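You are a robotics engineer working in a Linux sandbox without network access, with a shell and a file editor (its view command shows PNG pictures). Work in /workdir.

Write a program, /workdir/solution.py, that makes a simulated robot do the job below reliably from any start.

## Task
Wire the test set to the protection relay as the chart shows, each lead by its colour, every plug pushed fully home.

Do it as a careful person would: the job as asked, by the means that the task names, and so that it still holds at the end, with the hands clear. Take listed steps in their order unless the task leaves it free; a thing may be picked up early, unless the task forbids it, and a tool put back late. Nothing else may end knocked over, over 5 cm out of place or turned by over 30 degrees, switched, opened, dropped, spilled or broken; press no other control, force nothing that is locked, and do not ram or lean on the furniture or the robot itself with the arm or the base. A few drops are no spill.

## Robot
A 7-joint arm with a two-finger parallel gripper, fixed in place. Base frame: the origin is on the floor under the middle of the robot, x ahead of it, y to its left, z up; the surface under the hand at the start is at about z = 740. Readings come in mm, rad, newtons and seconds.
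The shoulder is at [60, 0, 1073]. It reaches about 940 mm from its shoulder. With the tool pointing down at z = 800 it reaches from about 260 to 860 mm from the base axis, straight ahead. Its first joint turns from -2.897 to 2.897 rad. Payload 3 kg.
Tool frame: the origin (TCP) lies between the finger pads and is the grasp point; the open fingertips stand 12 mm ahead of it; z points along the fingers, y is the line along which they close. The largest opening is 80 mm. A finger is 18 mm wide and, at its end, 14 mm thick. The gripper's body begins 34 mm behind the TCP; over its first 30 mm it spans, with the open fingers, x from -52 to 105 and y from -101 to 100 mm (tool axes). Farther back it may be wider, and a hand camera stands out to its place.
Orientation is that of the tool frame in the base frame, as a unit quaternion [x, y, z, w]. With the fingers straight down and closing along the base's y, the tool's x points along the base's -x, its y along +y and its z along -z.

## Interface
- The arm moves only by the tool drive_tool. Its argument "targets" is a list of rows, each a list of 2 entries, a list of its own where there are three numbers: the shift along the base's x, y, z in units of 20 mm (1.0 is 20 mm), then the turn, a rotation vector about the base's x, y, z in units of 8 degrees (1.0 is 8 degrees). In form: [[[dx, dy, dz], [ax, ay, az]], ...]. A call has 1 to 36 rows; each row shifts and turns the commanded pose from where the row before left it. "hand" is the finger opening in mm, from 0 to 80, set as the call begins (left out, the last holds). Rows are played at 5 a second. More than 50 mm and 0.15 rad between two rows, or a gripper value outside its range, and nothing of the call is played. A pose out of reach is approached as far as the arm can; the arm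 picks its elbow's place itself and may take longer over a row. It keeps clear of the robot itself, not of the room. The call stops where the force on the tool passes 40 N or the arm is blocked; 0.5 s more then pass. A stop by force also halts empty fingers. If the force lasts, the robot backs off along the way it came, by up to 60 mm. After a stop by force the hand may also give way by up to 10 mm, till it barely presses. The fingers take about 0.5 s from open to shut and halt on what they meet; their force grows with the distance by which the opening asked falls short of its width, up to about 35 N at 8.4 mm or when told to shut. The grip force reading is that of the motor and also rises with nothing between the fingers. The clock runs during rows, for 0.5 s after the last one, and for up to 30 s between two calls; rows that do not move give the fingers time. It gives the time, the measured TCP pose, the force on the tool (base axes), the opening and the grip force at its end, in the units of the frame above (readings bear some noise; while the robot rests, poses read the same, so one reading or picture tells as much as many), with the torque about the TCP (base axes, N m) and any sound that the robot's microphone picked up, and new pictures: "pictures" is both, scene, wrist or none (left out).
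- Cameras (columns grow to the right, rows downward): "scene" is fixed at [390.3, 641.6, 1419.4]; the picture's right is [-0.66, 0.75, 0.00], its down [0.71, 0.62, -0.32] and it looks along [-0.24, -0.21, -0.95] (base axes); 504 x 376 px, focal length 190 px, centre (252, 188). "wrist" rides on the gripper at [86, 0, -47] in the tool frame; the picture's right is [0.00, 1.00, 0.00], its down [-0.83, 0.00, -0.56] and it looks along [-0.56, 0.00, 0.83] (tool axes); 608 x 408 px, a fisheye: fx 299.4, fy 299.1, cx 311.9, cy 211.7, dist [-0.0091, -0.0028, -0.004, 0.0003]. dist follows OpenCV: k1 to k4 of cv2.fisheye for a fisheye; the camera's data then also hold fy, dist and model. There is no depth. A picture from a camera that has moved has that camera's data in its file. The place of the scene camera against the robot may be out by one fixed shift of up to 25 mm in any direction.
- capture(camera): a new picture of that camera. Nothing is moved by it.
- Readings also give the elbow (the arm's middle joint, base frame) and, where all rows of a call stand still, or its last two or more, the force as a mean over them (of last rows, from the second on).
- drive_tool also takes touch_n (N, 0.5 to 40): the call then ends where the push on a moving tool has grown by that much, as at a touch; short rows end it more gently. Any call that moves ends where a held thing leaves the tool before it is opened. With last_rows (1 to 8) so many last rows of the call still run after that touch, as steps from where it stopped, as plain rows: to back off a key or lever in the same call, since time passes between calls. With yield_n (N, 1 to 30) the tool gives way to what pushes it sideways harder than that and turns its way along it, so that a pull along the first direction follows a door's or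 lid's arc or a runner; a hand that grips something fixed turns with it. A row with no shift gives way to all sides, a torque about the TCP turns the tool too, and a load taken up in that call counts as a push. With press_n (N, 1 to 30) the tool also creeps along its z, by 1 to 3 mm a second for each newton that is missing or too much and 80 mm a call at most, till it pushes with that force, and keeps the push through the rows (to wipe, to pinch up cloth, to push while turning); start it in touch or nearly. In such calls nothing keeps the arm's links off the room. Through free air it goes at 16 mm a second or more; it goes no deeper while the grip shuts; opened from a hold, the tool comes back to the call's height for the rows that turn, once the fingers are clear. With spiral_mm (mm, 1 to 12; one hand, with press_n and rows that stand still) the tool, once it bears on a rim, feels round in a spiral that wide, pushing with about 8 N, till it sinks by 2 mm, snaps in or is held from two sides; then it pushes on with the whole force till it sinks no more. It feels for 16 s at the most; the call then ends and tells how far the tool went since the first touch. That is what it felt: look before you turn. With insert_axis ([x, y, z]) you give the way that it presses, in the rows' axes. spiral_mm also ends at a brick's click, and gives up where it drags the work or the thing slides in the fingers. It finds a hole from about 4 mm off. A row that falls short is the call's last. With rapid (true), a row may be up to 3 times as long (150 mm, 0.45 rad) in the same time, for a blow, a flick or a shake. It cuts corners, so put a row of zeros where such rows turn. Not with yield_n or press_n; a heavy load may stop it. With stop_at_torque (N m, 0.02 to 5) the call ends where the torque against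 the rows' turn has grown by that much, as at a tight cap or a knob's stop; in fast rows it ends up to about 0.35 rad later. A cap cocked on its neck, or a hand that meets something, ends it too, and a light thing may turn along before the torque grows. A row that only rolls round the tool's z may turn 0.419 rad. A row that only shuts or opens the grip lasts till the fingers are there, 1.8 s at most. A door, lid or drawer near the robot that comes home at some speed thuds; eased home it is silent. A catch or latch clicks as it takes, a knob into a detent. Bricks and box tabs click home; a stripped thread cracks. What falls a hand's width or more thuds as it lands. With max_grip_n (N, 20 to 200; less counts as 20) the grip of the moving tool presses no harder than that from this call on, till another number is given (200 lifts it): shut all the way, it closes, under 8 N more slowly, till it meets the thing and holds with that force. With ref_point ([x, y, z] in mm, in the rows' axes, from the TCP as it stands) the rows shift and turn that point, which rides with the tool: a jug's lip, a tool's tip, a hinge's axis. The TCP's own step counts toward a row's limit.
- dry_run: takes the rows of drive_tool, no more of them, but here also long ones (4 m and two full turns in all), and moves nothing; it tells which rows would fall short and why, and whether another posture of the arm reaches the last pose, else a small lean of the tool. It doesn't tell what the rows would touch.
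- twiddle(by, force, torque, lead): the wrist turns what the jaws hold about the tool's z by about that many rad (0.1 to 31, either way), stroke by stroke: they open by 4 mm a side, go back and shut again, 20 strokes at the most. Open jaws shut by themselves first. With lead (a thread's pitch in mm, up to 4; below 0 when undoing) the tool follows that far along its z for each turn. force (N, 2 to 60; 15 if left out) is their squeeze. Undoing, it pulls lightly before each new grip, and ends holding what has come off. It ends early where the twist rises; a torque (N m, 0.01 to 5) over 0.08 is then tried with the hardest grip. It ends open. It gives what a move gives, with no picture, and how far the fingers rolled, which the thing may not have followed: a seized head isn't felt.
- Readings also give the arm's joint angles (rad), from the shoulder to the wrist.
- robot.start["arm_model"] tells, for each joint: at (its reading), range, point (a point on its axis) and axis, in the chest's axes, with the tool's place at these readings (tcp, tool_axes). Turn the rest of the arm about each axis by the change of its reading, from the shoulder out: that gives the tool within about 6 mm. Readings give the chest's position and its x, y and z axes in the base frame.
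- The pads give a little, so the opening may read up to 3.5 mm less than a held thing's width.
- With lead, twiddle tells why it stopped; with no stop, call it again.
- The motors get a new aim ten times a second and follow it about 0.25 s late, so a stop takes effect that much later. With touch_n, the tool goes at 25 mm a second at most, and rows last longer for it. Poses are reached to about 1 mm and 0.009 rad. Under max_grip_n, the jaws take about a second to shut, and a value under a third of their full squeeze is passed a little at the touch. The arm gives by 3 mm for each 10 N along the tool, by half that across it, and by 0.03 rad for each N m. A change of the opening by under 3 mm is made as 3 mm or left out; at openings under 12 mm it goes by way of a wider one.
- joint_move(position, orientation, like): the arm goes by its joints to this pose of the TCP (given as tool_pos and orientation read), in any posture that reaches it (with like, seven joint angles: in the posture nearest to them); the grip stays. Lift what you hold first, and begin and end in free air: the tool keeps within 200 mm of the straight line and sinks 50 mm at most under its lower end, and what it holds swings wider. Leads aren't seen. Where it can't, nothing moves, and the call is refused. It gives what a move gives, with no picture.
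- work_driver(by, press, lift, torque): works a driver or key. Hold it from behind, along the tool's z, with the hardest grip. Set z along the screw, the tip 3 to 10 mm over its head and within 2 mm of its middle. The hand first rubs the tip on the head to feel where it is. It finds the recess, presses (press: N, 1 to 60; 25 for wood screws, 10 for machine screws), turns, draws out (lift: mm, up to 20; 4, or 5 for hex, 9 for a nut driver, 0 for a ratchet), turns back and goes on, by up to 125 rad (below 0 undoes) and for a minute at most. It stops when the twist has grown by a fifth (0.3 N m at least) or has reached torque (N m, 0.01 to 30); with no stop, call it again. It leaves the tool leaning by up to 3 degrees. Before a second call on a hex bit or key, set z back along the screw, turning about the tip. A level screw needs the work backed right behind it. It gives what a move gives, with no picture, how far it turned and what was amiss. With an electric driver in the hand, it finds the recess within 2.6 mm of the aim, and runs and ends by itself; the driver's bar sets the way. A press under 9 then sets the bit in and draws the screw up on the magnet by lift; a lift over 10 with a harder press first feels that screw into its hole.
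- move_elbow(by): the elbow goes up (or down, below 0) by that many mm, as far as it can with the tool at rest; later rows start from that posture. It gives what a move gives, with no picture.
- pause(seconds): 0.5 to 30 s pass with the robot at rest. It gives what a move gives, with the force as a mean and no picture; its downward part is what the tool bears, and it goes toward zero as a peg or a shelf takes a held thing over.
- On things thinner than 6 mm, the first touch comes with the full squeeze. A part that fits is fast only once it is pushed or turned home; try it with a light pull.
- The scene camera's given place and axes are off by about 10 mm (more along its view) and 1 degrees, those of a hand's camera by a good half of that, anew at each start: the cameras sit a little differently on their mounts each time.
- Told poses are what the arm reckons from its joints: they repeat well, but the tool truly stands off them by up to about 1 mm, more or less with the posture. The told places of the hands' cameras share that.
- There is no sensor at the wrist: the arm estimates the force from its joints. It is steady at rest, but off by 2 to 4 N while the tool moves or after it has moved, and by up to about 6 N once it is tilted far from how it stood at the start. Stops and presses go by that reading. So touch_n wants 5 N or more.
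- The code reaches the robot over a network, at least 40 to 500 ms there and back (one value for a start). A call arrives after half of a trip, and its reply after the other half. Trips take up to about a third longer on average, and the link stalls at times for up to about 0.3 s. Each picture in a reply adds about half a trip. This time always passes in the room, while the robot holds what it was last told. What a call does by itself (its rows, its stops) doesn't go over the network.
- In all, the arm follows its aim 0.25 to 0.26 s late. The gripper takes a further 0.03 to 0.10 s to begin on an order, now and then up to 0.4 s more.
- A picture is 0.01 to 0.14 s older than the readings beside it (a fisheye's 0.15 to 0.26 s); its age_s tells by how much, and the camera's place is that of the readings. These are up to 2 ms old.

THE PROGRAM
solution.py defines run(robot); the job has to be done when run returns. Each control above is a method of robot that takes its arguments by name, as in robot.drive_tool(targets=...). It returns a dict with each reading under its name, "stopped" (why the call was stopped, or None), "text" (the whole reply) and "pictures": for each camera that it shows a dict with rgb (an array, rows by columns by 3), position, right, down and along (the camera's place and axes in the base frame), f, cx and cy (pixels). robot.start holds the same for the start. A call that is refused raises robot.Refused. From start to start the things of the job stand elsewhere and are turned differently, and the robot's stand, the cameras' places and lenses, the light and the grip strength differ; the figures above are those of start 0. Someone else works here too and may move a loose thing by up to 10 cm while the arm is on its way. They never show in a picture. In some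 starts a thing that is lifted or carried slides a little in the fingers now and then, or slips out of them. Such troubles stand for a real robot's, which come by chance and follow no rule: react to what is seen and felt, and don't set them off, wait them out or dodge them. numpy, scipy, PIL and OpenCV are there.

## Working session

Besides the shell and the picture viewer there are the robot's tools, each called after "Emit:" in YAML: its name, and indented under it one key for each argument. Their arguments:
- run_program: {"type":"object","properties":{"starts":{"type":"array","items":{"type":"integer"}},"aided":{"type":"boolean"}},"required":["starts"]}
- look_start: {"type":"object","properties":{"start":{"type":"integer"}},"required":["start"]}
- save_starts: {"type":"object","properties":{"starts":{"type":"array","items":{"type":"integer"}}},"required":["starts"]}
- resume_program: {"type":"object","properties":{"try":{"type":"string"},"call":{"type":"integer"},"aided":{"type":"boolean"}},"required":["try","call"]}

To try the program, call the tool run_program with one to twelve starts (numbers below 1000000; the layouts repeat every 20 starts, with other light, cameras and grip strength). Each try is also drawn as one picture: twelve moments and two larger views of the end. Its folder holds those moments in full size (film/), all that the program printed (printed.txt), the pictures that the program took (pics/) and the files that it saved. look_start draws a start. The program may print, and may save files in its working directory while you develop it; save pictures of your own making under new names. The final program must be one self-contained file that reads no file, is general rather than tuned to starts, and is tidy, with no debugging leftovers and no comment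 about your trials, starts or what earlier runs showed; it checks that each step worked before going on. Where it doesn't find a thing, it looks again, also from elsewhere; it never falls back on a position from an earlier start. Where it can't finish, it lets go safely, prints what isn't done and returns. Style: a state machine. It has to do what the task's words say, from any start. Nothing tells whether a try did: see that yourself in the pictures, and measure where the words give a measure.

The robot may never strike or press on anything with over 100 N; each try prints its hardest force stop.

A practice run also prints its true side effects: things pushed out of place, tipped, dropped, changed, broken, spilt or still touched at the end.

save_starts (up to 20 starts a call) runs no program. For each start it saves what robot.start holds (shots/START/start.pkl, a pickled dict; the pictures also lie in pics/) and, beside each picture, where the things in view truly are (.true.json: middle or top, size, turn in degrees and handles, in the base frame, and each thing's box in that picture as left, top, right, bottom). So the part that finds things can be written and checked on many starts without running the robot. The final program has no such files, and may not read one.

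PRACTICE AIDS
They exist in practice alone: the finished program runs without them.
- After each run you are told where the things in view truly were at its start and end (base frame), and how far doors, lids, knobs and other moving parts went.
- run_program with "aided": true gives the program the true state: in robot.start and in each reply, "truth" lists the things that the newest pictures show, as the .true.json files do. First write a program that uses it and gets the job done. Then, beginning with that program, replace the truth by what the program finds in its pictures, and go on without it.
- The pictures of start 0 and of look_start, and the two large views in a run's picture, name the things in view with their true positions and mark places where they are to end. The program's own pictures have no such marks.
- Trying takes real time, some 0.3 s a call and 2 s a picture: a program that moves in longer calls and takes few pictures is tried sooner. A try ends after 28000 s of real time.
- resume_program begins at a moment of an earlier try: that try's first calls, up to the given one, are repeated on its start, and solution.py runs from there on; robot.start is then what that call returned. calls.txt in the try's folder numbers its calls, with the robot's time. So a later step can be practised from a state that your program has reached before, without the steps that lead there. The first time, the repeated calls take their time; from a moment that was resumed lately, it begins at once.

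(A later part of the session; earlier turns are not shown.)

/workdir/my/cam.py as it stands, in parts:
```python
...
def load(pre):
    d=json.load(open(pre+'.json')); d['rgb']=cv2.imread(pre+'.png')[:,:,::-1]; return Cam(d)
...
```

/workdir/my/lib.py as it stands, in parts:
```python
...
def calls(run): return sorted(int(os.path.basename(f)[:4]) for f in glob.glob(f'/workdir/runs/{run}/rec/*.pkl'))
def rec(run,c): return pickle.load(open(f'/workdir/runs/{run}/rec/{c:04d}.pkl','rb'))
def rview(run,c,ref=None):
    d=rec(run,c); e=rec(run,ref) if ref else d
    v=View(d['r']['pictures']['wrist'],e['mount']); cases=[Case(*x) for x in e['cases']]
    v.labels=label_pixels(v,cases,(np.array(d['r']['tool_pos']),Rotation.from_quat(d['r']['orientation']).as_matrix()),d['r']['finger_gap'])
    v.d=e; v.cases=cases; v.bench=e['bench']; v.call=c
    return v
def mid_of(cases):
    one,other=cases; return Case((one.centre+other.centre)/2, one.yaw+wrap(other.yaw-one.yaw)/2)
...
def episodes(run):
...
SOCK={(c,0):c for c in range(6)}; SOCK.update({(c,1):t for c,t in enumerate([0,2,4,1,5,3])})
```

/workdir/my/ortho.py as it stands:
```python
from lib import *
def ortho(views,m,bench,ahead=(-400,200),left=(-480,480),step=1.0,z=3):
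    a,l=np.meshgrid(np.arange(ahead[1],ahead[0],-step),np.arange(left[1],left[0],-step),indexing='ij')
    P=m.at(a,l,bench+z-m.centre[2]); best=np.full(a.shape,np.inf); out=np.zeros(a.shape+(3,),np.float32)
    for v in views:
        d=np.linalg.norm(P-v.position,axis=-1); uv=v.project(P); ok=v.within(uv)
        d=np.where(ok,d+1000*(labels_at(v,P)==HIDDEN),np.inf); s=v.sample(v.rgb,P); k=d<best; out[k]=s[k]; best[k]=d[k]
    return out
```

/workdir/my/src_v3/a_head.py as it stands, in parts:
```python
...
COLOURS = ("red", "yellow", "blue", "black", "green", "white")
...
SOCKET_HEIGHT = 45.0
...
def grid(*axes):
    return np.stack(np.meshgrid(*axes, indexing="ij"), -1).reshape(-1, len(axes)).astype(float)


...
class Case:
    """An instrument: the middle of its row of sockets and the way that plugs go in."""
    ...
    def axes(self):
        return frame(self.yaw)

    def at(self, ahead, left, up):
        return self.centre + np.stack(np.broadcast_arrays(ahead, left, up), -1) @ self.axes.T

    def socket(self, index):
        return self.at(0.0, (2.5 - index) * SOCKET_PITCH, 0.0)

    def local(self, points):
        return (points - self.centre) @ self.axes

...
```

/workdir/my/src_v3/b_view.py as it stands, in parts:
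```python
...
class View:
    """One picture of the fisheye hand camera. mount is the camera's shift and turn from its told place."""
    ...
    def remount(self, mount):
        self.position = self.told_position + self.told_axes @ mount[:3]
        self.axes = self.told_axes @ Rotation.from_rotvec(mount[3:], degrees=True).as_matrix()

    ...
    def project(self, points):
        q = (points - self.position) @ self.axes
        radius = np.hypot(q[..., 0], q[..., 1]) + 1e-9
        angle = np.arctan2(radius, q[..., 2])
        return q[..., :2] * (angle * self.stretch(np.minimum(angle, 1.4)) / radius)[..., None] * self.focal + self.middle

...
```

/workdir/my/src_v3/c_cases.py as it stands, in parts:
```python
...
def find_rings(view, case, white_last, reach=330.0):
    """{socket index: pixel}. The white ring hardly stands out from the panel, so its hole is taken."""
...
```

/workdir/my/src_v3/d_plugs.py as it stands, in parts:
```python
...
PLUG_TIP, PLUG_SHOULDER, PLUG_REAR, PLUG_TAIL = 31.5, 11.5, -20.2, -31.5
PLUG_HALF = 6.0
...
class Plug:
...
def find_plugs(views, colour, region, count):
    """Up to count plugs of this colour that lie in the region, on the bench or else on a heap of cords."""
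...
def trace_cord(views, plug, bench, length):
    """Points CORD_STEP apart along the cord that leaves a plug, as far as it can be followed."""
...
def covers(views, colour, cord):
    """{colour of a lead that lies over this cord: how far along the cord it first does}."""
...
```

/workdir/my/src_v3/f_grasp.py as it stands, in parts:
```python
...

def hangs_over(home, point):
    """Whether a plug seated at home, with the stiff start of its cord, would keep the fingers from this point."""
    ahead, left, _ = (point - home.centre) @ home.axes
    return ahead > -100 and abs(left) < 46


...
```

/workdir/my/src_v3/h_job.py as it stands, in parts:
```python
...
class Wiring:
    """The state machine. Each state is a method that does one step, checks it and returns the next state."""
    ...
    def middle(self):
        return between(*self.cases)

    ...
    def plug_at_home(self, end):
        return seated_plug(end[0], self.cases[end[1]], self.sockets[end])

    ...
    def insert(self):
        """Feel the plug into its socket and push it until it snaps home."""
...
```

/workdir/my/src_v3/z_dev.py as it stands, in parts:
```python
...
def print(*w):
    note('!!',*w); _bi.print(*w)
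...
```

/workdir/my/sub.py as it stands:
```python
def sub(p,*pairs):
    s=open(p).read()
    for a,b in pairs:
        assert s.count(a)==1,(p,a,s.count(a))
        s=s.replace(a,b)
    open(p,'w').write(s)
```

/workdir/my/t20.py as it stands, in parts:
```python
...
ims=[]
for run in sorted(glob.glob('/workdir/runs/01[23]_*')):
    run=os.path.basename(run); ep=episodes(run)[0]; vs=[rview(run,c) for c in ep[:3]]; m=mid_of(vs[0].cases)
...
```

View /workdir/my/t.png

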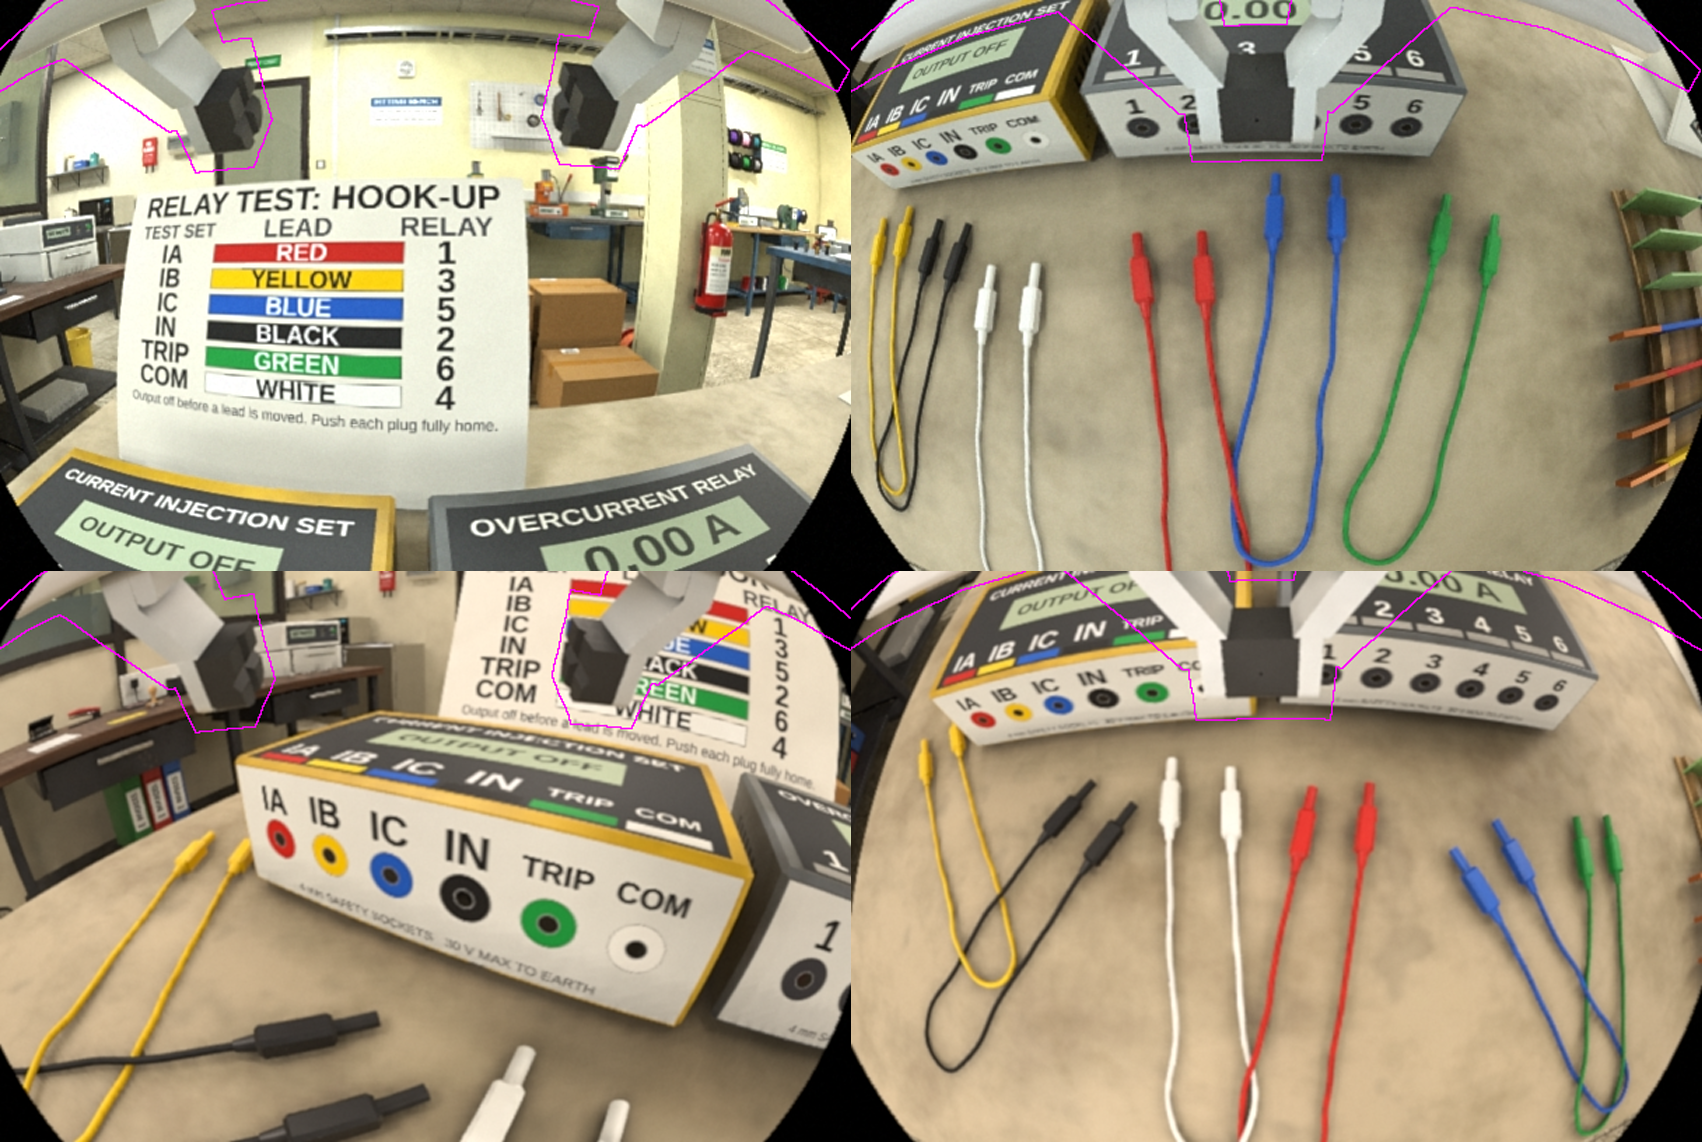

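```bash
cd /workdir/my; cat > t25.py <<'E'
from lib import *
def cal2(views,cases,mount,bench,nf):
    f0=[v.focal.copy() for v in views]; m0=[v.middle.copy() for v in views]
    def unpack(x): return [Case(np.array([x[7+3*i],x[8+3*i],x[6]]),x[9+3*i]) for i in range(2)]
    def misfit(x,S):
        F=unpack(x); E=[x[:3]/40,x[3:6]/4,np.full(4,3*(x[6]-45-bench)),x[13:]*(0.1 if nf else 100)]
        for v,f,m in zip(views,f0,m0): v.remount(x[:6]); v.focal=f*(1+x[13]/100); v.middle=m+x[14:16]
        for v,w,r in S: E.append((v.project(F[w].socket(np.array(list(r))))-list(r.values())).ravel())
        return np.concatenate(E)
    x=np.concatenate([mount,[cases[0].centre[2]]]+[[*c.centre[:2],c.yaw] for c in cases]+[[0,0,0]])
    for _ in range(2):
        misfit(x,[]); S=[(v,w,find_rings(v,c,w==0,380)) for v in views for w,c in enumerate(unpack(x))]; S=[s for s in S if s[2]]
        x=least_squares(misfit,x,args=(S,),loss='soft_l1',f_scale=0.4).x
    e=misfit(x,S)[13:]
    per=[np.round((v.project(unpack(x)[w].socket(np.array(list(r))))-list(r.values())).mean(0),1).tolist() for v,w,r in S]
    for v,f,m in zip(views,f0,m0): v.focal=f; v.middle=m
    return x,np.sqrt(np.mean(e**2)),per
np.set_printoptions(suppress=True,linewidth=200)
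for run in sys.argv[1:]:
    cs=calls(run); ep=episodes(run)[0]; d=rec(run,ep[0]); cases=[Case(*x) for x in d['cases']]
    A=[c for c in cs[:14] if rec(run,c)['state']=='calibrate']; B=[c for c in cs[:16] if rec(run,c)['state']=='touch_bench']+ep
    V=lambda cc:[View(rec(run,c)['r']['pictures']['wrist'],d['mount']) for c in cc]
    print('==',run,A,B,[rec(run,c)['r']['pictures']['wrist'].get('age_s') for c in A])
    for name,cc,nf in (('A',A,0),('A f',A,1),('AB',A+B,0),('AB f',A+B,1)):
        x,e,per=cal2(V(cc),cases,d['mount'],d['bench'],nf)
        print(name,x[:6].round(2),[cases[i].local(np.array([x[7+3*i],x[8+3*i],x[6]])).round(1).tolist() for i in (0,1)],x[13:].round(2),round(e,2))
        if name=='AB': print('    ',per)
E
python3 t25.py 013_start7 013_start3 013_start10 013_start13 013_start8 013_start5
```

```text
== 013_start7 [2, 3, 4, 5, 6] [9, 10, 14, 15, 16, 17] [0.173, 0.169, 0.175, 0.165, 0.171]
A [ 1.91  0.2  11.2   0.06  0.03 -0.46] [[-0.0, 0.0, 0.0], [-0.0, -0.0, 0.0]] [ 0.  0. -0.] 0.18
A f [ 1.69 -0.03  9.86  0.16  0.05 -0.48] [[0.1, -0.1, -0.0], [0.1, -0.0, -0.0]] [ 0.66 -0.16 -1.01] 0.16
AB [ 1.08 -0.33 11.96 -0.1   0.29 -0.36] [[0.1, -0.0, 0.0], [0.0, -0.1, 0.0]] [ 0.  0. -0.] 0.52
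     [[-0.4, 0.1], [0.0, 0.3], [-0.4, 0.3], [-0.2, -0.3], [-0.4, -0.4], [-0.2, 0.3], [-0.0, 0.3], [-0.2, 0.3], [-0.7, 0.0], [0.1, -0.0], [0.1, 0.1], [0.3, -0.0], [0.9, -1.2], [-0.3, 0.5], [0.3, 0.2], [-0.4, -0.2], [0.7, -0.4], [1.5, -0.6]]
AB f [ 0.92 -0.69  9.71 -0.11  0.73 -0.39] [[0.3, -0.1, -0.0], [0.2, -0.1, -0.0]] [ 0.92  2.06 -0.6 ] 0.49
== 013_start3 [2, 3, 4, 5, 6] [14, 16, 20, 21, 22, 23] [0.214, 0.212, 0.243, 0.229, 0.21]
A [-0.48  3.54 -7.56 -0.85 -0.22  0.18] [[-0.0, 0.0, -0.0], [0.0, 0.0, -0.0]] [0. 0. 0.] 0.42
A f [-0.51  3.54 -7.77 -0.9  -0.22  0.18] [[0.0, 0.0, -0.0], [0.0, 0.0, -0.0]] [ 0.08 -0.03  0.26] 0.41
AB [-0.39  3.09 -7.46 -0.81 -0.13  0.2 ] [[0.5, 0.7, -0.7], [0.3, 0.5, -0.7]] [-0. -0.  0.] 0.45
     [[-0.2, 0.7], [0.4, 0.1], [0.2, 0.3], [-0.7, 0.3], [0.1, 0.8], [-0.3, -0.3], [0.1, 0.0], [-0.2, -0.3], [0.5, -0.2], [-0.0, -0.2], [0.1, -0.2], [-0.1, -0.2], [-0.4, 0.2], [0.1, -0.2], [0.0, -0.3], [0.7, -0.1], [-0.4, -1.1]]
AB f [-0.58  4.04 -6.01 -1.45 -0.63  0.25] [[0.4, 0.6, -0.2], [0.2, 0.3, -0.2]] [-0.64 -2.65  3.97] 0.51
== 013_start10 [3, 4, 5, 6, 7] [9, 10, 14, 15, 16, 17] [0.203, 0.193, 0.195, 0.217, 0.194]
A [ 5.34  2.11 -2.7   0.1   0.41  0.38] [[-0.0, 0.0, -0.0], [-0.0, 0.0, -0.0]] [-0. -0. -0.] 0.22
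A f [ 5.38  2.17 -2.59  0.09  0.04  0.39] [[-0.0, 0.0, -0.0], [-0.0, -0.0, -0.0]] [-0.05 -1.8   0.21] 0.22
AB [ 5.37  2.19 -2.71  0.12  0.41  0.32] [[-0.0, 0.1, -0.0], [0.3, 0.0, -0.0]] [-0. -0.  0.] 0.26
     [[-0.1, -0.1], [0.0, -0.1], [0.1, 0.1], [0.0, 0.3], [0.3, 0.7], [-0.0, 0.1], [-0.1, -0.0], [-0.3, -0.0], [0.1, -0.1], [0.1, -0.1], [0.1, 0.2], [0.2, 0.3], [-0.1, -0.0], [0.0, 0.1], [-0.4, -0.1], [0.1, -0.2], [0.1, -0.3]]
AB f [ 5.29  2.15 -2.43 -0.03 -0.35  0.38] [[-0.1, -0.0, -0.0], [0.1, -0.1, -0.0]] [-0.09 -3.85  0.79] 0.21
== 013_start13 [2, 3, 4, 5, 6] [8, 9, 13, 14, 15, 16] [0.172, 0.191, 0.176, 0.182, 0.181]
A [ 1.2  -6.51 -8.58  0.07  0.2   0.44] [[-0.0, -0.0, -0.0], [-0.0, -0.0, -0.0]] [ 0.  0. -0.] 0.22
A f [ 1.09 -6.54 -9.18  0.15  0.26  0.43] [[0.1, -0.1, -0.0], [0.1, -0.0, -0.0]] [ 0.26  0.21 -0.51] 0.21
AB [ 1.33 -6.22 -8.64  0.15  0.17  0.41] [[-0.0, -0.0, 0.0], [-0.1, -0.1, 0.0]] [ 0. -0. -0.] 0.28
     [[0.0, 0.2], [-0.2, -0.1], [-0.2, -0.1], [-0.1, 0.2], [-0.6, -0.4], [-0.3, 0.3], [0.1, 0.1], [0.0, -0.1], [-0.2, 0.1], [0.2, -0.1], [0.0, 0.6], [-0.4, 0.5], [-0.1, -0.2], [-0.1, 0.0], [0.0, -0.2], [-0.2, -0.1], [0.5, 0.1], [0.5, 0.2]]
AB f [ 1.3  -6.29 -8.77  0.29  0.04  0.41] [[0.0, -0.0, 0.0], [-0.1, -0.1, 0.0]] [ 0.05 -0.65 -0.79] 0.27
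== 013_start8 [2, 3, 4, 5, 6] [8, 10, 14, 15, 16, 17] [0.231, 0.253, 0.237, 0.236, 0.258]
A [11.44  2.24 -7.39 -0.34 -0.13 -0.03] [[0.0, 0.1, -0.0], [0.0, 0.1, -0.0]] [-0. -0.  0.] 0.22
A f [11.87  2.34 -5.67 -0.32 -0.6  -0.04] [[-0.1, 0.0, -0.0], [-0.1, 0.0, -0.0]] [-0.74 -1.73  0.12] 0.18
AB [11.64  2.08 -7.41 -0.38 -0.15 -0.08] [[0.0, -0.1, -0.0], [0.1, 0.2, -0.0]] [-0. -0.  0.] 0.28
     [[-0.5, -0.1], [-0.5, -0.5], [-0.4, 0.1], [-0.1, 0.6], [0.1, 0.4], [-0.3, -0.0], [-0.0, -0.2], [0.2, 0.0], [-0.1, 0.0], [0.3, -0.2], [0.1, -0.2], [0.1, 0.1], [-0.2, 0.1], [0.1, -0.2], [0.2, 0.0], [-0.2, 0.1], [0.1, 0.0], [0.6, 0.0]]
AB f [11.51  2.32 -6.12 -0.37 -0.51 -0.05] [[-0.1, -0.2, 0.0], [-0.0, 0.1, 0.0]] [-0.47 -1.81  0.32] 0.26
== 013_start5 [2, 3, 4, 5, 6] [8, 9, 13, 14, 15, 16] [0.213, 0.22, 0.205, 0.225, 0.219]
A [-0.52  0.54  3.1   0.3  -0.24 -0.04] [[-0.0, 0.0, 0.0], [-0.0, 0.0, 0.0]] [0. 0. 0.] 0.19
A f [-0.56  0.54  2.92  0.25 -0.2  -0.04] [[0.0, 0.0, -0.0], [-0.0, 0.0, -0.0]] [0.08 0.14 0.23] 0.19
AB [-0.75  0.39  3.25  0.25 -0.17 -0.07] [[0.1, 0.0, -0.0], [0.1, -0.0, -0.0]] [ 0. -0. -0.] 0.26
     [[-0.1, -0.1], [0.1, 0.1], [-0.1, 0.0], [-0.0, 0.2], [0.2, 0.2], [-0.5, -0.0], [-0.2, -0.2], [-0.3, 0.0], [-0.1, -0.2], [-0.1, -0.2], [0.3, -0.1], [0.2, 0.1], [0.2, 0.1], [-0.4, 0.1], [-0.1, -0.1], [0.6, 0.4], [0.1, -0.2], [0.0, 0.0]]
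AB f [-0.78  0.37  3.19  0.24 -0.31 -0.06] [[0.1, -0.0, -0.0], [0.1, -0.0, -0.0]] [ 0.02 -0.7   0.01] 0.26
```

```bash
cd /workdir; cat > src/f_plan.py <<'E'


# ---------------------------------------------------------------- the order of the leads

def ramp(value, zero, one):
    return np.clip((value - zero) / (one - zero), 0.0, 1.0)


def blocked_by(home, points):
    """How much (0 to 1) a seated plug keeps the hand's wide body from coming down to these points."""
    ahead, left, _ = np.moveaxis((points - home.centre) @ home.axes, -1, 0)
    return ramp(ahead, -90.0, -62.0) * ramp(np.abs(left), 120.0, 95.0)


class Drape:
    """How a wired lead lies: straight out of both plugs, then in a V with its tip toward the robot."""
    STIFF, LEG = 25.0, 192.0

    def __init__(self, homes, middle):
        self.homes, self.middle = homes, middle
        right, left = sorted((middle.local(home.at(PLUG_TAIL - self.STIFF))[:2] for home in homes), key=lambda p: p[1])
        depth = np.sqrt(max(self.LEG ** 2 - np.sum((left - right) ** 2) / 4, 0.0))
        tip = (left + right) / 2 - [depth, 0.0]
        self.line = np.concatenate([np.linspace(right, tip, 24), np.linspace(tip, left, 24)])

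    def encloses(self, points):
        ahead, left, _ = np.moveaxis(self.middle.local(points), -1, 0)
        return ahead > np.interp(left, self.line[:, 1], self.line[:, 0], np.inf, np.inf)

    def hindrance(self, points):
        """How much it is in the way of taking plugs at these points: round them, over them or beside the hand."""
        distances = cdist(self.middle.local(points)[:, :2], self.line).min(1)
        return (0.6 * self.encloses(points) + 2.0 * ramp(distances, 36.0, 16.0)
                + 3.0 * np.max([blocked_by(home, points) for home in self.homes], 0))


def plan_order(loose, drapes, move_costs, covered, begun):
    """The order in which the loose leads hinder each other least, and the plugs that had better be moved before.

    covered[a, b]: lead b lies on lead a. The leads that are begun come first.
    """
    leads = sorted({plug.colour for plug in loose})
    points = np.array([plug.at(-8.0) for plug in loose])
    ranks = np.array(list(permutations(range(len(leads)))))
    before = ranks[:, :, None] < ranks[:, None, :]
    earlier = before[:, :, [leads.index(plug.colour) for plug in loose]]
    as_they_lie = (earlier * [drapes[c].hindrance(points) for c in leads]).sum(1)
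    if_moved = move_costs + 0.6 * (earlier * [drapes[c].encloses(points) for c in leads]).sum(1)
    costs = (np.minimum(as_they_lie, if_moved).sum(1) + 0.05 * as_they_lie.sum(1)
             + 2.0 * (before * covered[np.ix_(leads, leads)]).sum((1, 2)) + 100 * ranks @ np.isin(leads, begun))
    best = costs.argmin()
    return ([leads[i] for i in ranks[best].argsort()],
            [plug for plug, gain in zip(loose, as_they_lie[best] - if_moved[best]) if gain > 0])


def second_trouble(first, home, second):
    """What seating a lead's first plug at home does to its second: (wherever that lies, for its nearness to the cases)."""
    ahead, left, _ = (second.at(-8.0) - home.centre) @ home.axes
    from_first = (second.centre - first.centre) @ home.axes[:, 1]
    swept_over = left * from_first < 0
    swung_round = ramp(abs(left), 150.0, 280.0) * ramp(ahead, -115.0, -65.0)
    return (4.0 * ramp(abs(left), 50.0, 25.0) + 2.0 * swept_over + 0.006 * abs(left),
            3.0 * (blocked_by(home, second.at(-8.0)) + swung_round))
E
cat > my/t26.py <<'E'
from ortho import *
ims=[]
for run in sorted(glob.glob('/workdir/runs/01[23]_*')):
    run=os.path.basename(run); ep=episodes(run)[0]; vs=[rview(run,c) for c in ep[:3]]; m=mid_of(vs[0].cases)
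    class R: start={}
    j=Wiring(R); j.cases=vs[0].cases; j.bench=vs[0].bench; j.views=vs; j.sockets=SOCK
    fn=f'/workdir/my/cache_{run}.pkl'
    if not os.path.exists(fn):
        region=j.region(m.centre,(-355,150),(-430,430)); j.loose=[p for c in range(6) for p in find_plugs(vs,c,region,2)]
        first=np.full((6,6),np.inf)
        for plug in j.loose:
            for u,a in covers(vs,plug.colour,trace_cord(vs,plug,j.bench,220.)).items(): first[plug.colour,u]=min(first[plug.colour,u],a)
        pickle.dump(([(p.colour,p.centre,p.yaw) for p in j.loose],first<first.T),open(fn,'wb'))
    L,cov=pickle.load(open(fn,'rb')); j.loose=[Plug(*x,match=.9) for x in L]
    dr=[Drape([j.plug_at_home((c,w)) for w in (0,1)],m) for c in range(6)]
    order,mv=plan_order(j.loose,dr,np.full(len(j.loose),float(sys.argv[1])),cov,[])
    tr=[sum(dr[c].hindrance(p.at(-8.)[None])[0] for c in order[:order.index(p.colour)]) for p in j.loose]
    print(run,[COLOURS[c] for c in order],'move',[COLOURS[p.colour] for p in mv],'left',[f'{COLOURS[p.colour]} {t:.1f}' for p,t in zip(j.loose,tr) if t>.3 and not any(p is q for q in mv)],'cov',[(COLOURS[a],COLOURS[b]) for a,b in np.argwhere(cov)])
E
cd my; python3 t26.py 1.2
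```

```text
012_start0 ['white', 'black', 'yellow', 'red', 'blue', 'green'] move ['red', 'red', 'blue', 'black'] left ['blue 1.1'] cov [('white', 'black')]
012_start1 ['red', 'white', 'black', 'blue', 'green', 'yellow'] move ['yellow', 'blue', 'green', 'white', 'white'] left ['yellow 0.9', 'black 0.6', 'black 1.6'] cov [('black', 'white'), ('white', 'red')]
012_start2 ['white', 'black', 'yellow', 'red', 'blue', 'green'] move ['red', 'red', 'blue', 'green'] left ['blue 0.3', 'black 0.4'] cov [('green', 'blue')]
012_start4 ['red', 'white', 'black', 'yellow', 'blue', 'green'] move ['blue', 'black', 'black', 'white'] left ['yellow 0.5', 'yellow 0.4', 'white 0.6'] cov [('white', 'red')]
013_start10 ['blue', 'red', 'white', 'black', 'yellow', 'green'] move ['red', 'yellow', 'yellow', 'black', 'black', 'white'] left ['red 0.6', 'white 1.5'] cov [('red', 'blue')]
013_start11 ['white', 'black', 'yellow', 'red', 'green', 'blue'] move ['red', 'blue', 'green'] left ['red 1.5', 'yellow 0.5'] cov [('blue', 'red'), ('blue', 'green')]
013_start12 ['white', 'red', 'blue', 'yellow', 'black', 'green'] move ['blue', 'black', 'black'] left ['red 0.6', 'red 0.6', 'blue 0.8', 'green 0.5'] cov [('red', 'white'), ('black', 'yellow')]
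013_start13 ['red', 'white', 'black', 'blue', 'green', 'yellow'] move ['yellow', 'blue', 'blue', 'green', 'green', 'white'] left ['black 0.6', 'black 0.9', 'white 1.0'] cov [('black', 'yellow'), ('white', 'red')]
013_start14 ['white', 'black', 'yellow', 'red', 'blue', 'green'] move ['red', 'blue', 'green'] left ['red 1.5'] cov [('red', 'white')]
013_start15 ['white', 'yellow', 'black', 'red', 'blue', 'green'] move ['red', 'red', 'blue', 'blue', 'black', 'black', 'green'] left ['green 0.9'] cov [('blue', 'red'), ('black', 'yellow')]
013_start3 ['white', 'black', 'blue', 'yellow', 'red', 'green'] move ['red', 'red', 'blue', 'blue'] left [] cov []
013_start5 ['white', 'black', 'yellow', 'red', 'green', 'blue'] move ['red', 'red', 'blue', 'blue'] left ['yellow 0.5'] cov [('blue', 'green'), ('black', 'white')]
013_start6 ['white', 'black', 'yellow', 'red', 'blue', 'green'] move ['red', 'blue'] left ['red 1.2', 'yellow 0.4'] cov [('red', 'white'), ('green', 'blue')]
013_start7 ['white', 'black', 'yellow', 'red', 'blue', 'green'] move ['red', 'red', 'blue', 'black'] left [] cov [('black', 'white')]
013_start8 ['white', 'black', 'yellow', 'red', 'blue', 'green'] move ['red', 'red', 'blue', 'blue'] left [] cov [('green', 'blue')]
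013_start9 ['white', 'black', 'yellow', 'red', 'blue', 'green'] move ['red', 'red'] left ['black 0.4'] cov [('black', 'yellow'), ('green', 'blue'), ('white', 'red')]
```

```bash
cd /workdir; python3 - <<'E'
import sys; sys.path.insert(0,'my')
from sub import sub
s=open('src/f_plan.py').read()
a=s.index('def plan_order'); b=s.index('def second_trouble')
s=s[:a]+'''def plan_order(loose, drapes, wired, move_costs, covered, begun):
    """The order in which the loose leads hinder each other least, and the plugs that had better be moved before.

    covered[a, b]: lead b lies on lead a. The leads that are begun come first.
    """
    leads = sorted({plug.colour for plug in loose})
    points, spots = np.array([plug.at(-8.0) for plug in loose]), resting_spots(drapes[0].middle, 20.0, -120.0)
    ranks = np.array(list(permutations(range(len(leads)))))
    before = ranks[:, :, None] < ranks[:, None, :]
    earlier = before[:, :, [leads.index(plug.colour) for plug in loose]].swapaxes(1, 2).astype(float)
    as_they_lie = (earlier * np.transpose([drapes[c].hindrance(points) for c in leads])).sum(2)
    at_spots = earlier @ [drapes[c].hindrance(spots) for c in leads] + sum(drape.hindrance(spots) for drape in wired)
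    if_moved = move_costs + (at_spots + 0.01 * cdist(points[:, :2], spots[:, :2])).min(2)
    costs = (np.minimum(as_they_lie, if_moved).sum(1) + 0.05 * as_they_lie.sum(1)
             + 2.0 * (before * covered[np.ix_(leads, leads)]).sum((1, 2)) + 100 * ranks @ np.isin(leads, begun))
    best = costs.argmin()
    return ([leads[i] for i in ranks[best].argsort()],
            [plug for plug, gain in zip(loose, as_they_lie[best] - if_moved[best]) if gain > 0])


'''+s[b:]
open('src/f_plan.py','w').write(s)
sub('src/f_grasp.py',
('''def hangs_over(home, point):
    """Whether a plug seated at home, with the stiff start of its cord, would keep the fingers from this point."""
    ahead, left, _ = (point - home.centre) @ home.axes
    return ahead > -100 and abs(left) < 46
''','''def resting_spots(middle, step, front, back=-230.0):
    """A grid of places on the free part of the bench, between these distances ahead of the sockets."""
    return middle.at(*grid(np.arange(front, back, -step), np.arange(-300.0, 381.0, step), [PLUG_HALF - SOCKET_HEIGHT]).T)
'''))
E
sed -i 's/plan_order(j.loose,dr,np/plan_order(j.loose,dr,[],np/' my/t26.py; cd my; time python3 t26.py 1.0
```

```text
012_start0 ['black', 'blue', 'white', 'yellow', 'red', 'green'] move ['red', 'red', 'white', 'white'] left [] cov [('white', 'black')]
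012_start1 ['white', 'black', 'yellow', 'red', 'blue', 'green'] move ['red', 'red', 'blue', 'green'] left [] cov [('black', 'white'), ('white', 'red')]
012_start2 ['white', 'black', 'yellow', 'red', 'blue', 'green'] move ['red', 'red', 'blue', 'green'] left ['blue 0.3', 'black 0.4'] cov [('green', 'blue')]
012_start4 ['white', 'black', 'yellow', 'red', 'blue', 'green'] move ['red', 'red', 'blue'] left [] cov [('white', 'red')]
013_start10 ['white', 'black', 'yellow', 'blue', 'red', 'green'] move ['red', 'red', 'blue', 'blue', 'black'] left ['yellow 1.3'] cov [('red', 'blue')]
013_start11 ['white', 'black', 'yellow', 'red', 'green', 'blue'] move ['red', 'blue', 'green'] left ['red 1.5', 'yellow 0.5'] cov [('blue', 'red'), ('blue', 'green')]
013_start12 ['white', 'red', 'blue', 'yellow', 'black', 'green'] move ['blue', 'black', 'black'] left ['red 0.6', 'red 0.6', 'blue 0.8', 'green 0.5'] cov [('red', 'white'), ('black', 'yellow')]
013_start13 ['red', 'white', 'black', 'green', 'blue', 'yellow'] move ['blue', 'blue', 'green', 'white'] left ['yellow 1.2', 'black 0.6', 'black 0.9', 'white 1.0'] cov [('black', 'yellow'), ('white', 'red')]
013_start14 ['white', 'black', 'yellow', 'red', 'blue', 'green'] move ['red', 'blue', 'green'] left ['red 1.5'] cov [('red', 'white')]
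013_start15 ['green', 'white', 'yellow', 'black', 'red', 'blue'] move ['red', 'red', 'blue', 'blue', 'black', 'black'] left ['white 1.0'] cov [('blue', 'red'), ('black', 'yellow')]
013_start3 ['white', 'black', 'blue', 'yellow', 'red', 'green'] move ['red', 'red', 'blue', 'blue'] left [] cov []
013_start5 ['white', 'black', 'yellow', 'red', 'green', 'blue'] move ['red', 'red', 'blue', 'blue'] left ['yellow 0.5'] cov [('blue', 'green'), ('black', 'white')]
013_start6 ['white', 'black', 'yellow', 'red', 'blue', 'green'] move ['red', 'blue'] left ['red 1.2', 'yellow 0.4'] cov [('red', 'white'), ('green', 'blue')]
013_start7 ['white', 'black', 'yellow', 'red', 'blue', 'green'] move ['red', 'red', 'blue', 'black'] left [] cov [('black', 'white')]
013_start8 ['white', 'black', 'blue', 'yellow', 'red', 'green'] move ['red', 'red', 'blue', 'blue'] left [] cov [('green', 'blue')]
013_start9 ['white', 'black', 'yellow', 'red', 'blue', 'green'] move ['red', 'red'] left ['black 0.4'] cov [('black', 'yellow'), ('green', 'blue'), ('white', 'red')]
real	0m5.214s
user	0m3.966s
sys	0m0.948s
```

```bash
cd /workdir; wc -l src/*.py; cat src/a_head.py src/b_view.py
```

```text
  100 src/a_head.py
   69 src/b_view.py
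  118 src/c_cases.py
  344 src/d_plugs.py
   67 src/e_chart.py
  235 src/f_grasp.py
   64 src/f_plan.py
   80 src/g_arm.py
  448 src/h_job.py
   30 src/z_collect.py
   29 src/z_dev.py
 1584 total
"""Wire a current injection test set to a protection relay as its hook-up chart shows.

Lengths are in mm and angles in degrees, in the robot's base frame, unless said otherwise.
Only the hand camera is used; its true place on the hand is measured at the start.
"""
from dataclasses import dataclass, replace
from functools import cached_property
from itertools import combinations, permutations, product

import cv2
import numpy as np
from scipy.optimize import least_squares
from scipy.spatial.distance import cdist
from scipy.spatial.transform import Rotation

# The leads, in the order of the test set's sockets and of the chart's rows.
COLOURS = ("red", "yellow", "blue", "black", "green", "white")

# The two instruments have the same case, with a row of six sockets in its upright front.
BENCH_Z = 740.0
SOCKET_HEIGHT = 45.0
SOCKET_PITCH = 38.0
RING_RADIUS = 11.8
HOLE_RADIUS = 4.4
CASE_HALF_WIDTH = 128.0
CASE_DEPTH = 150.0
CASE_HEIGHT = 90.0

# The free part of the bench, from the middle between the two rows of sockets.
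WORK_DEPTH = 355.0
WORK_HALF_WIDTH = 430.0

UP = np.array([0.0, 0.0, 1.0])


# ---------------------------------------------------------------- geometry

def heading(yaw):
    """The level unit vector at this angle from the base's x."""
    a = np.radians(yaw)
    return np.stack([np.cos(a), np.sin(a), np.zeros_like(a)], -1)


def bearing(v):
    return float(np.degrees(np.arctan2(v[1], v[0])))


def wrap(angle):
    return (angle + 180.0) % 360.0 - 180.0


def frame(yaw, pitch=0.0):
    """Axes (ahead, left, up) as columns; a positive pitch raises the first."""
    return Rotation.from_euler("ZY", [yaw, -pitch], degrees=True).as_matrix()


def hand_axes(yaw, tilt):
    """Tool axes: fingers down and leaning by tilt toward yaw, the camera behind them."""
    return frame(yaw, tilt) * [-1.0, 1.0, -1.0]


def grid(*axes):
    return np.stack(np.meshgrid(*axes, indexing="ij"), -1).reshape(-1, len(axes)).astype(float)


@dataclass
class Case:
    """An instrument: the middle of its row of sockets and the way that plugs go in."""
    centre: np.ndarray
    yaw: float

    @cached_property
    def axes(self):
        return frame(self.yaw)

    def at(self, ahead, left, up):
        return self.centre + np.stack(np.broadcast_arrays(ahead, left, up), -1) @ self.axes.T

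    def socket(self, index):
        return self.at(0.0, (2.5 - index) * SOCKET_PITCH, 0.0)

    def local(self, points):
        return (points - self.centre) @ self.axes

    def corners(self, margin=0.0):
        half = CASE_HALF_WIDTH + margin
        return self.at(*grid([-margin, CASE_DEPTH + margin], [-half, half],
                             [4.0 - SOCKET_HEIGHT - margin, CASE_HEIGHT - SOCKET_HEIGHT + margin]).T)

    def distance(self, points):
        """How far the points are from the case."""
        p = self.local(points)
        out = np.stack([np.abs(p[..., 0] - CASE_DEPTH / 2) - CASE_DEPTH / 2, np.abs(p[..., 1]) - CASE_HALF_WIDTH,
                        p[..., 2] - (CASE_HEIGHT - SOCKET_HEIGHT)], -1)
        return np.linalg.norm(np.maximum(out, 0.0), axis=-1) + np.minimum(out.max(-1), 0.0)


def between(one, other):
    """The frame in the middle between two cases' rows of sockets."""
    return Case((one.centre + other.centre) / 2, one.yaw + wrap(other.yaw - one.yaw) / 2)

# ---------------------------------------------------------------- the hand camera

class View:
    """One picture of the fisheye hand camera. mount is the camera's shift and turn from its told place."""

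    def __init__(self, picture, mount):
        self.rgb = np.asarray(picture["rgb"], np.float32)
        self.focal = np.array([picture["f"], picture["fy"]])
        self.middle = np.array([picture["cx"], picture["cy"]])
        self.distortion = picture["dist"]
        self.told_position = np.asarray(picture["position"], float)
        self.told_axes = Rotation.from_matrix(np.array([picture[k] for k in ("right", "down", "along")]).T).as_matrix()
        self.remount(mount)

    def remount(self, mount):
        self.position = self.told_position + self.told_axes @ mount[:3]
        self.axes = self.told_axes @ Rotation.from_rotvec(mount[3:], degrees=True).as_matrix()

    def stretch(self, angle):
        k, a = self.distortion, angle * angle
        return 1 + a * (k[0] + a * (k[1] + a * (k[2] + a * k[3])))

    def project(self, points):
        q = (points - self.position) @ self.axes
        radius = np.hypot(q[..., 0], q[..., 1]) + 1e-9
        angle = np.arctan2(radius, q[..., 2])
        return q[..., :2] * (angle * self.stretch(np.minimum(angle, 1.4)) / radius)[..., None] * self.focal + self.middle

    def rays(self, pixels):
        m = (np.asarray(pixels, float) - self.middle) / self.focal
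        bent = np.linalg.norm(m, axis=-1, keepdims=True) + 1e-9
        angle = bent
        for _ in range(4):
            angle = bent / self.stretch(angle)
        return np.concatenate([m * np.sin(angle) / bent, np.cos(angle)], -1) @ self.axes.T

    def on_level(self, pixels, z):
        """Where the pixels' rays come down to the height z."""
        rays = self.rays(pixels)
        return self.position + rays * (z - self.position[2]) / np.minimum(rays[..., 2:], -1e-3)

    def within(self, pixels):
        """Which pixels lie in the lit part of the picture."""
        size = np.array(self.rgb.shape[1::-1])
        return (np.all((pixels > 1) & (pixels < size - 2), -1)
                & (np.linalg.norm(pixels - self.middle, axis=-1) < 1.0 * self.focal[0]))

    def sample(self, image, points):
        """The values of a picture-sized array at points in space (a 2-d array of them)."""
        uv = self.project(points).astype(np.float32)
        return cv2.remap(image, uv[..., 0], uv[..., 1], cv2.INTER_LINEAR)

    @cached_property
    def hues(self):
        """Masks of the four saturated lead colours, which hold under any of the room's lights."""
        hue, saturation, value = np.moveaxis(cv2.cvtColor(self.rgb, cv2.COLOR_RGB2HSV), -1, 0)
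        lit = value > 30
        return {"red": lit & (saturation > 0.55) & ((hue < 17) | (hue > 335)),
                "yellow": lit & (saturation > 0.62) & (hue > 33) & (hue < 68),
                "green": lit & (saturation > 0.38) & (hue > 95) & (hue < 170),
                "blue": lit & (saturation > 0.40) & (hue > 195) & (hue < 250)}


def blob_centres(mask, smallest, largest):
    _, _, stats, centres = cv2.connectedComponentsWithStats(mask.astype(np.uint8))
    area = stats[1:, cv2.CC_STAT_AREA]
    return centres[1:][(area >= smallest) & (area <= largest)]
```

```bash
cd /workdir; cat src/c_cases.py
```

```text
# ---------------------------------------------------------------- finding the instruments

def find_ring(view, case, index, radius):
    """The pixel in the middle of a socket's round edge, or None where that is not seen near its place."""
    angles = np.linspace(0, 2 * np.pi, 48, endpoint=False)
    basis = np.stack([np.cos(angles), np.sin(angles), np.ones(48)], 1)
    plane = case.axes[:, 1:].T
    spokes = basis[:, :2] @ plane
    centre = case.socket(index)
    for span in (0.45 * radius, 2.0, 1.4):
        radii = radius + np.linspace(-span, span, 41)
        points = centre + spokes[:, None] * radii[:, None]
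        if not view.within(view.project(points[:, -1])).all():
            return None
        colours = view.sample(view.rgb, points)
        step = np.linalg.norm(colours[:, 6:] - colours[:, :-6], axis=-1)
        weight = np.maximum(step - 0.6 * step.max(1, keepdims=True), 0) + 1e-9
        edge = weight @ radii[3:-3] / weight.sum(1)
        trust = np.ones(48)
        for _ in range(8):
            fit = np.linalg.lstsq(basis * trust[:, None], edge * trust, rcond=None)[0]
            trust = 1 / np.hypot(1, (edge - basis @ fit) / (0.2 * span))
        centre = centre + fit[:2] @ plane
    round_enough = np.mean(np.abs(edge - basis @ fit) < 0.5) > 0.75 and abs(fit[2] - radius) < 0.9
    return view.project(centre) if round_enough and np.median(step.max(1)) > 10 else None


def find_rings(view, case, white_last, reach=330.0):
    """{socket index: pixel}. The white ring hardly stands out from the panel, so its hole is taken."""
    found = {}
    for index in range(6):
        to_camera = case.local(view.position) - case.local(case.socket(index))
        distance = np.linalg.norm(to_camera)
        if distance < reach and -to_camera[0] > 0.3 * distance:
            pixel = find_ring(view, case, index, HOLE_RADIUS if white_last and index == 5 else RING_RADIUS)
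            if pixel is not None:
                found[index] = pixel
    return found


def case_through(points, indices):
    """The case whose sockets of these indices lie nearest to the points."""
    offsets = (2.5 - np.asarray(indices, float)) * SOCKET_PITCH
    left, centre = np.polyfit(offsets, np.asarray(points), 1)
    return Case(centre, wrap(bearing(left) - 90.0))


def confirm_case(view, case, white_last, needed):
    rings = find_rings(view, case, white_last, reach=700.0)
    if len(rings) < needed:
        return None
    return case_through(view.on_level(np.array(list(rings.values())), case.centre[2]), list(rings))


def find_test_set(view):
    """The test set, known by its red, yellow, blue and green rings in a row."""
    z = BENCH_Z + SOCKET_HEIGHT
    spots = {colour: view.on_level(blob_centres(mask, 8, 2500), z) for colour, mask in view.hues.items()}
    if min(len(found) for found in spots.values()) == 0:
        return None
    for red, green in product(spots["red"], spots["green"]):
        if abs(np.linalg.norm(red - green) - 4 * SOCKET_PITCH) > 14:
            continue
        guess = case_through([red, green], [0, 4])
        if all(np.linalg.norm(spots[colour] - guess.socket(COLOURS.index(colour)), axis=1).min() < 9
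               for colour in ("yellow", "blue")):
            case = confirm_case(view, guess, True, 3)
            if case:
                return case
    return None


def find_relay(view, test_set):
    """The relay, known by its six dark rings in a row."""
    grey = view.rgb.mean(-1)
    dark = grey < 0.62 * cv2.morphologyEx(grey, cv2.MORPH_CLOSE, np.ones((35, 35)))
    spots = view.on_level(blob_centres(dark, 40, 2500), test_set.centre[2])
    spots = spots[(np.linalg.norm(spots - test_set.centre, axis=1) < 700) & (test_set.distance(spots) > 15)]
    for first, last in permutations(spots, 2):
        if abs(np.linalg.norm(first - last) - 5 * SOCKET_PITCH) > 14:
            continue
        guess = case_through([first, last], [0, 5])
        if all(np.linalg.norm(spots - guess.socket(i), axis=1).min() < 7 for i in range(1, 5)):
            case = confirm_case(view, guess, False, 4)
            if case:
                return case
    return None


def calibrate(views, cases, mount, bench=None):
    """Fit the camera's mount and both cases to the sockets in all views, and to the bench's height if that is known.

    Gives (mount, cases, error in px).
    """
    def unpack(x):
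        return [Case(np.array([x[7 + 3 * i], x[8 + 3 * i], x[6]]), x[9 + 3 * i]) for i in range(2)]

    def misfit(x, sightings):
        fitted = unpack(x)
        errors = [x[:3] / 40, x[3:6] / 4, np.full(4, 0.0 if bench is None else 3 * (x[6] - SOCKET_HEIGHT - bench))]
        for view in views:
            view.remount(x[:6])
        for view, which, rings in sightings:
            errors.append((view.project(fitted[which].socket(np.array(list(rings)))) - list(rings.values())).ravel())
        return np.concatenate(errors)

    x = np.concatenate([mount, [cases[0].centre[2]]] + [[*case.centre[:2], case.yaw] for case in cases])
    for _ in range(4):
        misfit(x, [])
        sightings = [(view, which, find_rings(view, case, which == 0))
                     for view in views for which, case in enumerate(unpack(x))]
        sightings = [s for s in sightings if s[2]]
        x = least_squares(misfit, x, args=(sightings,), loss="soft_l1", f_scale=0.4).x
    errors = misfit(x, sightings)[10:]
    enough = all(sum(which == i and len(rings) >= 3 for _, which, rings in sightings) >= 2 for i in range(2))
    return x[:6], unpack(x), float(np.sqrt(np.mean(errors ** 2))) if enough else np.inf
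```

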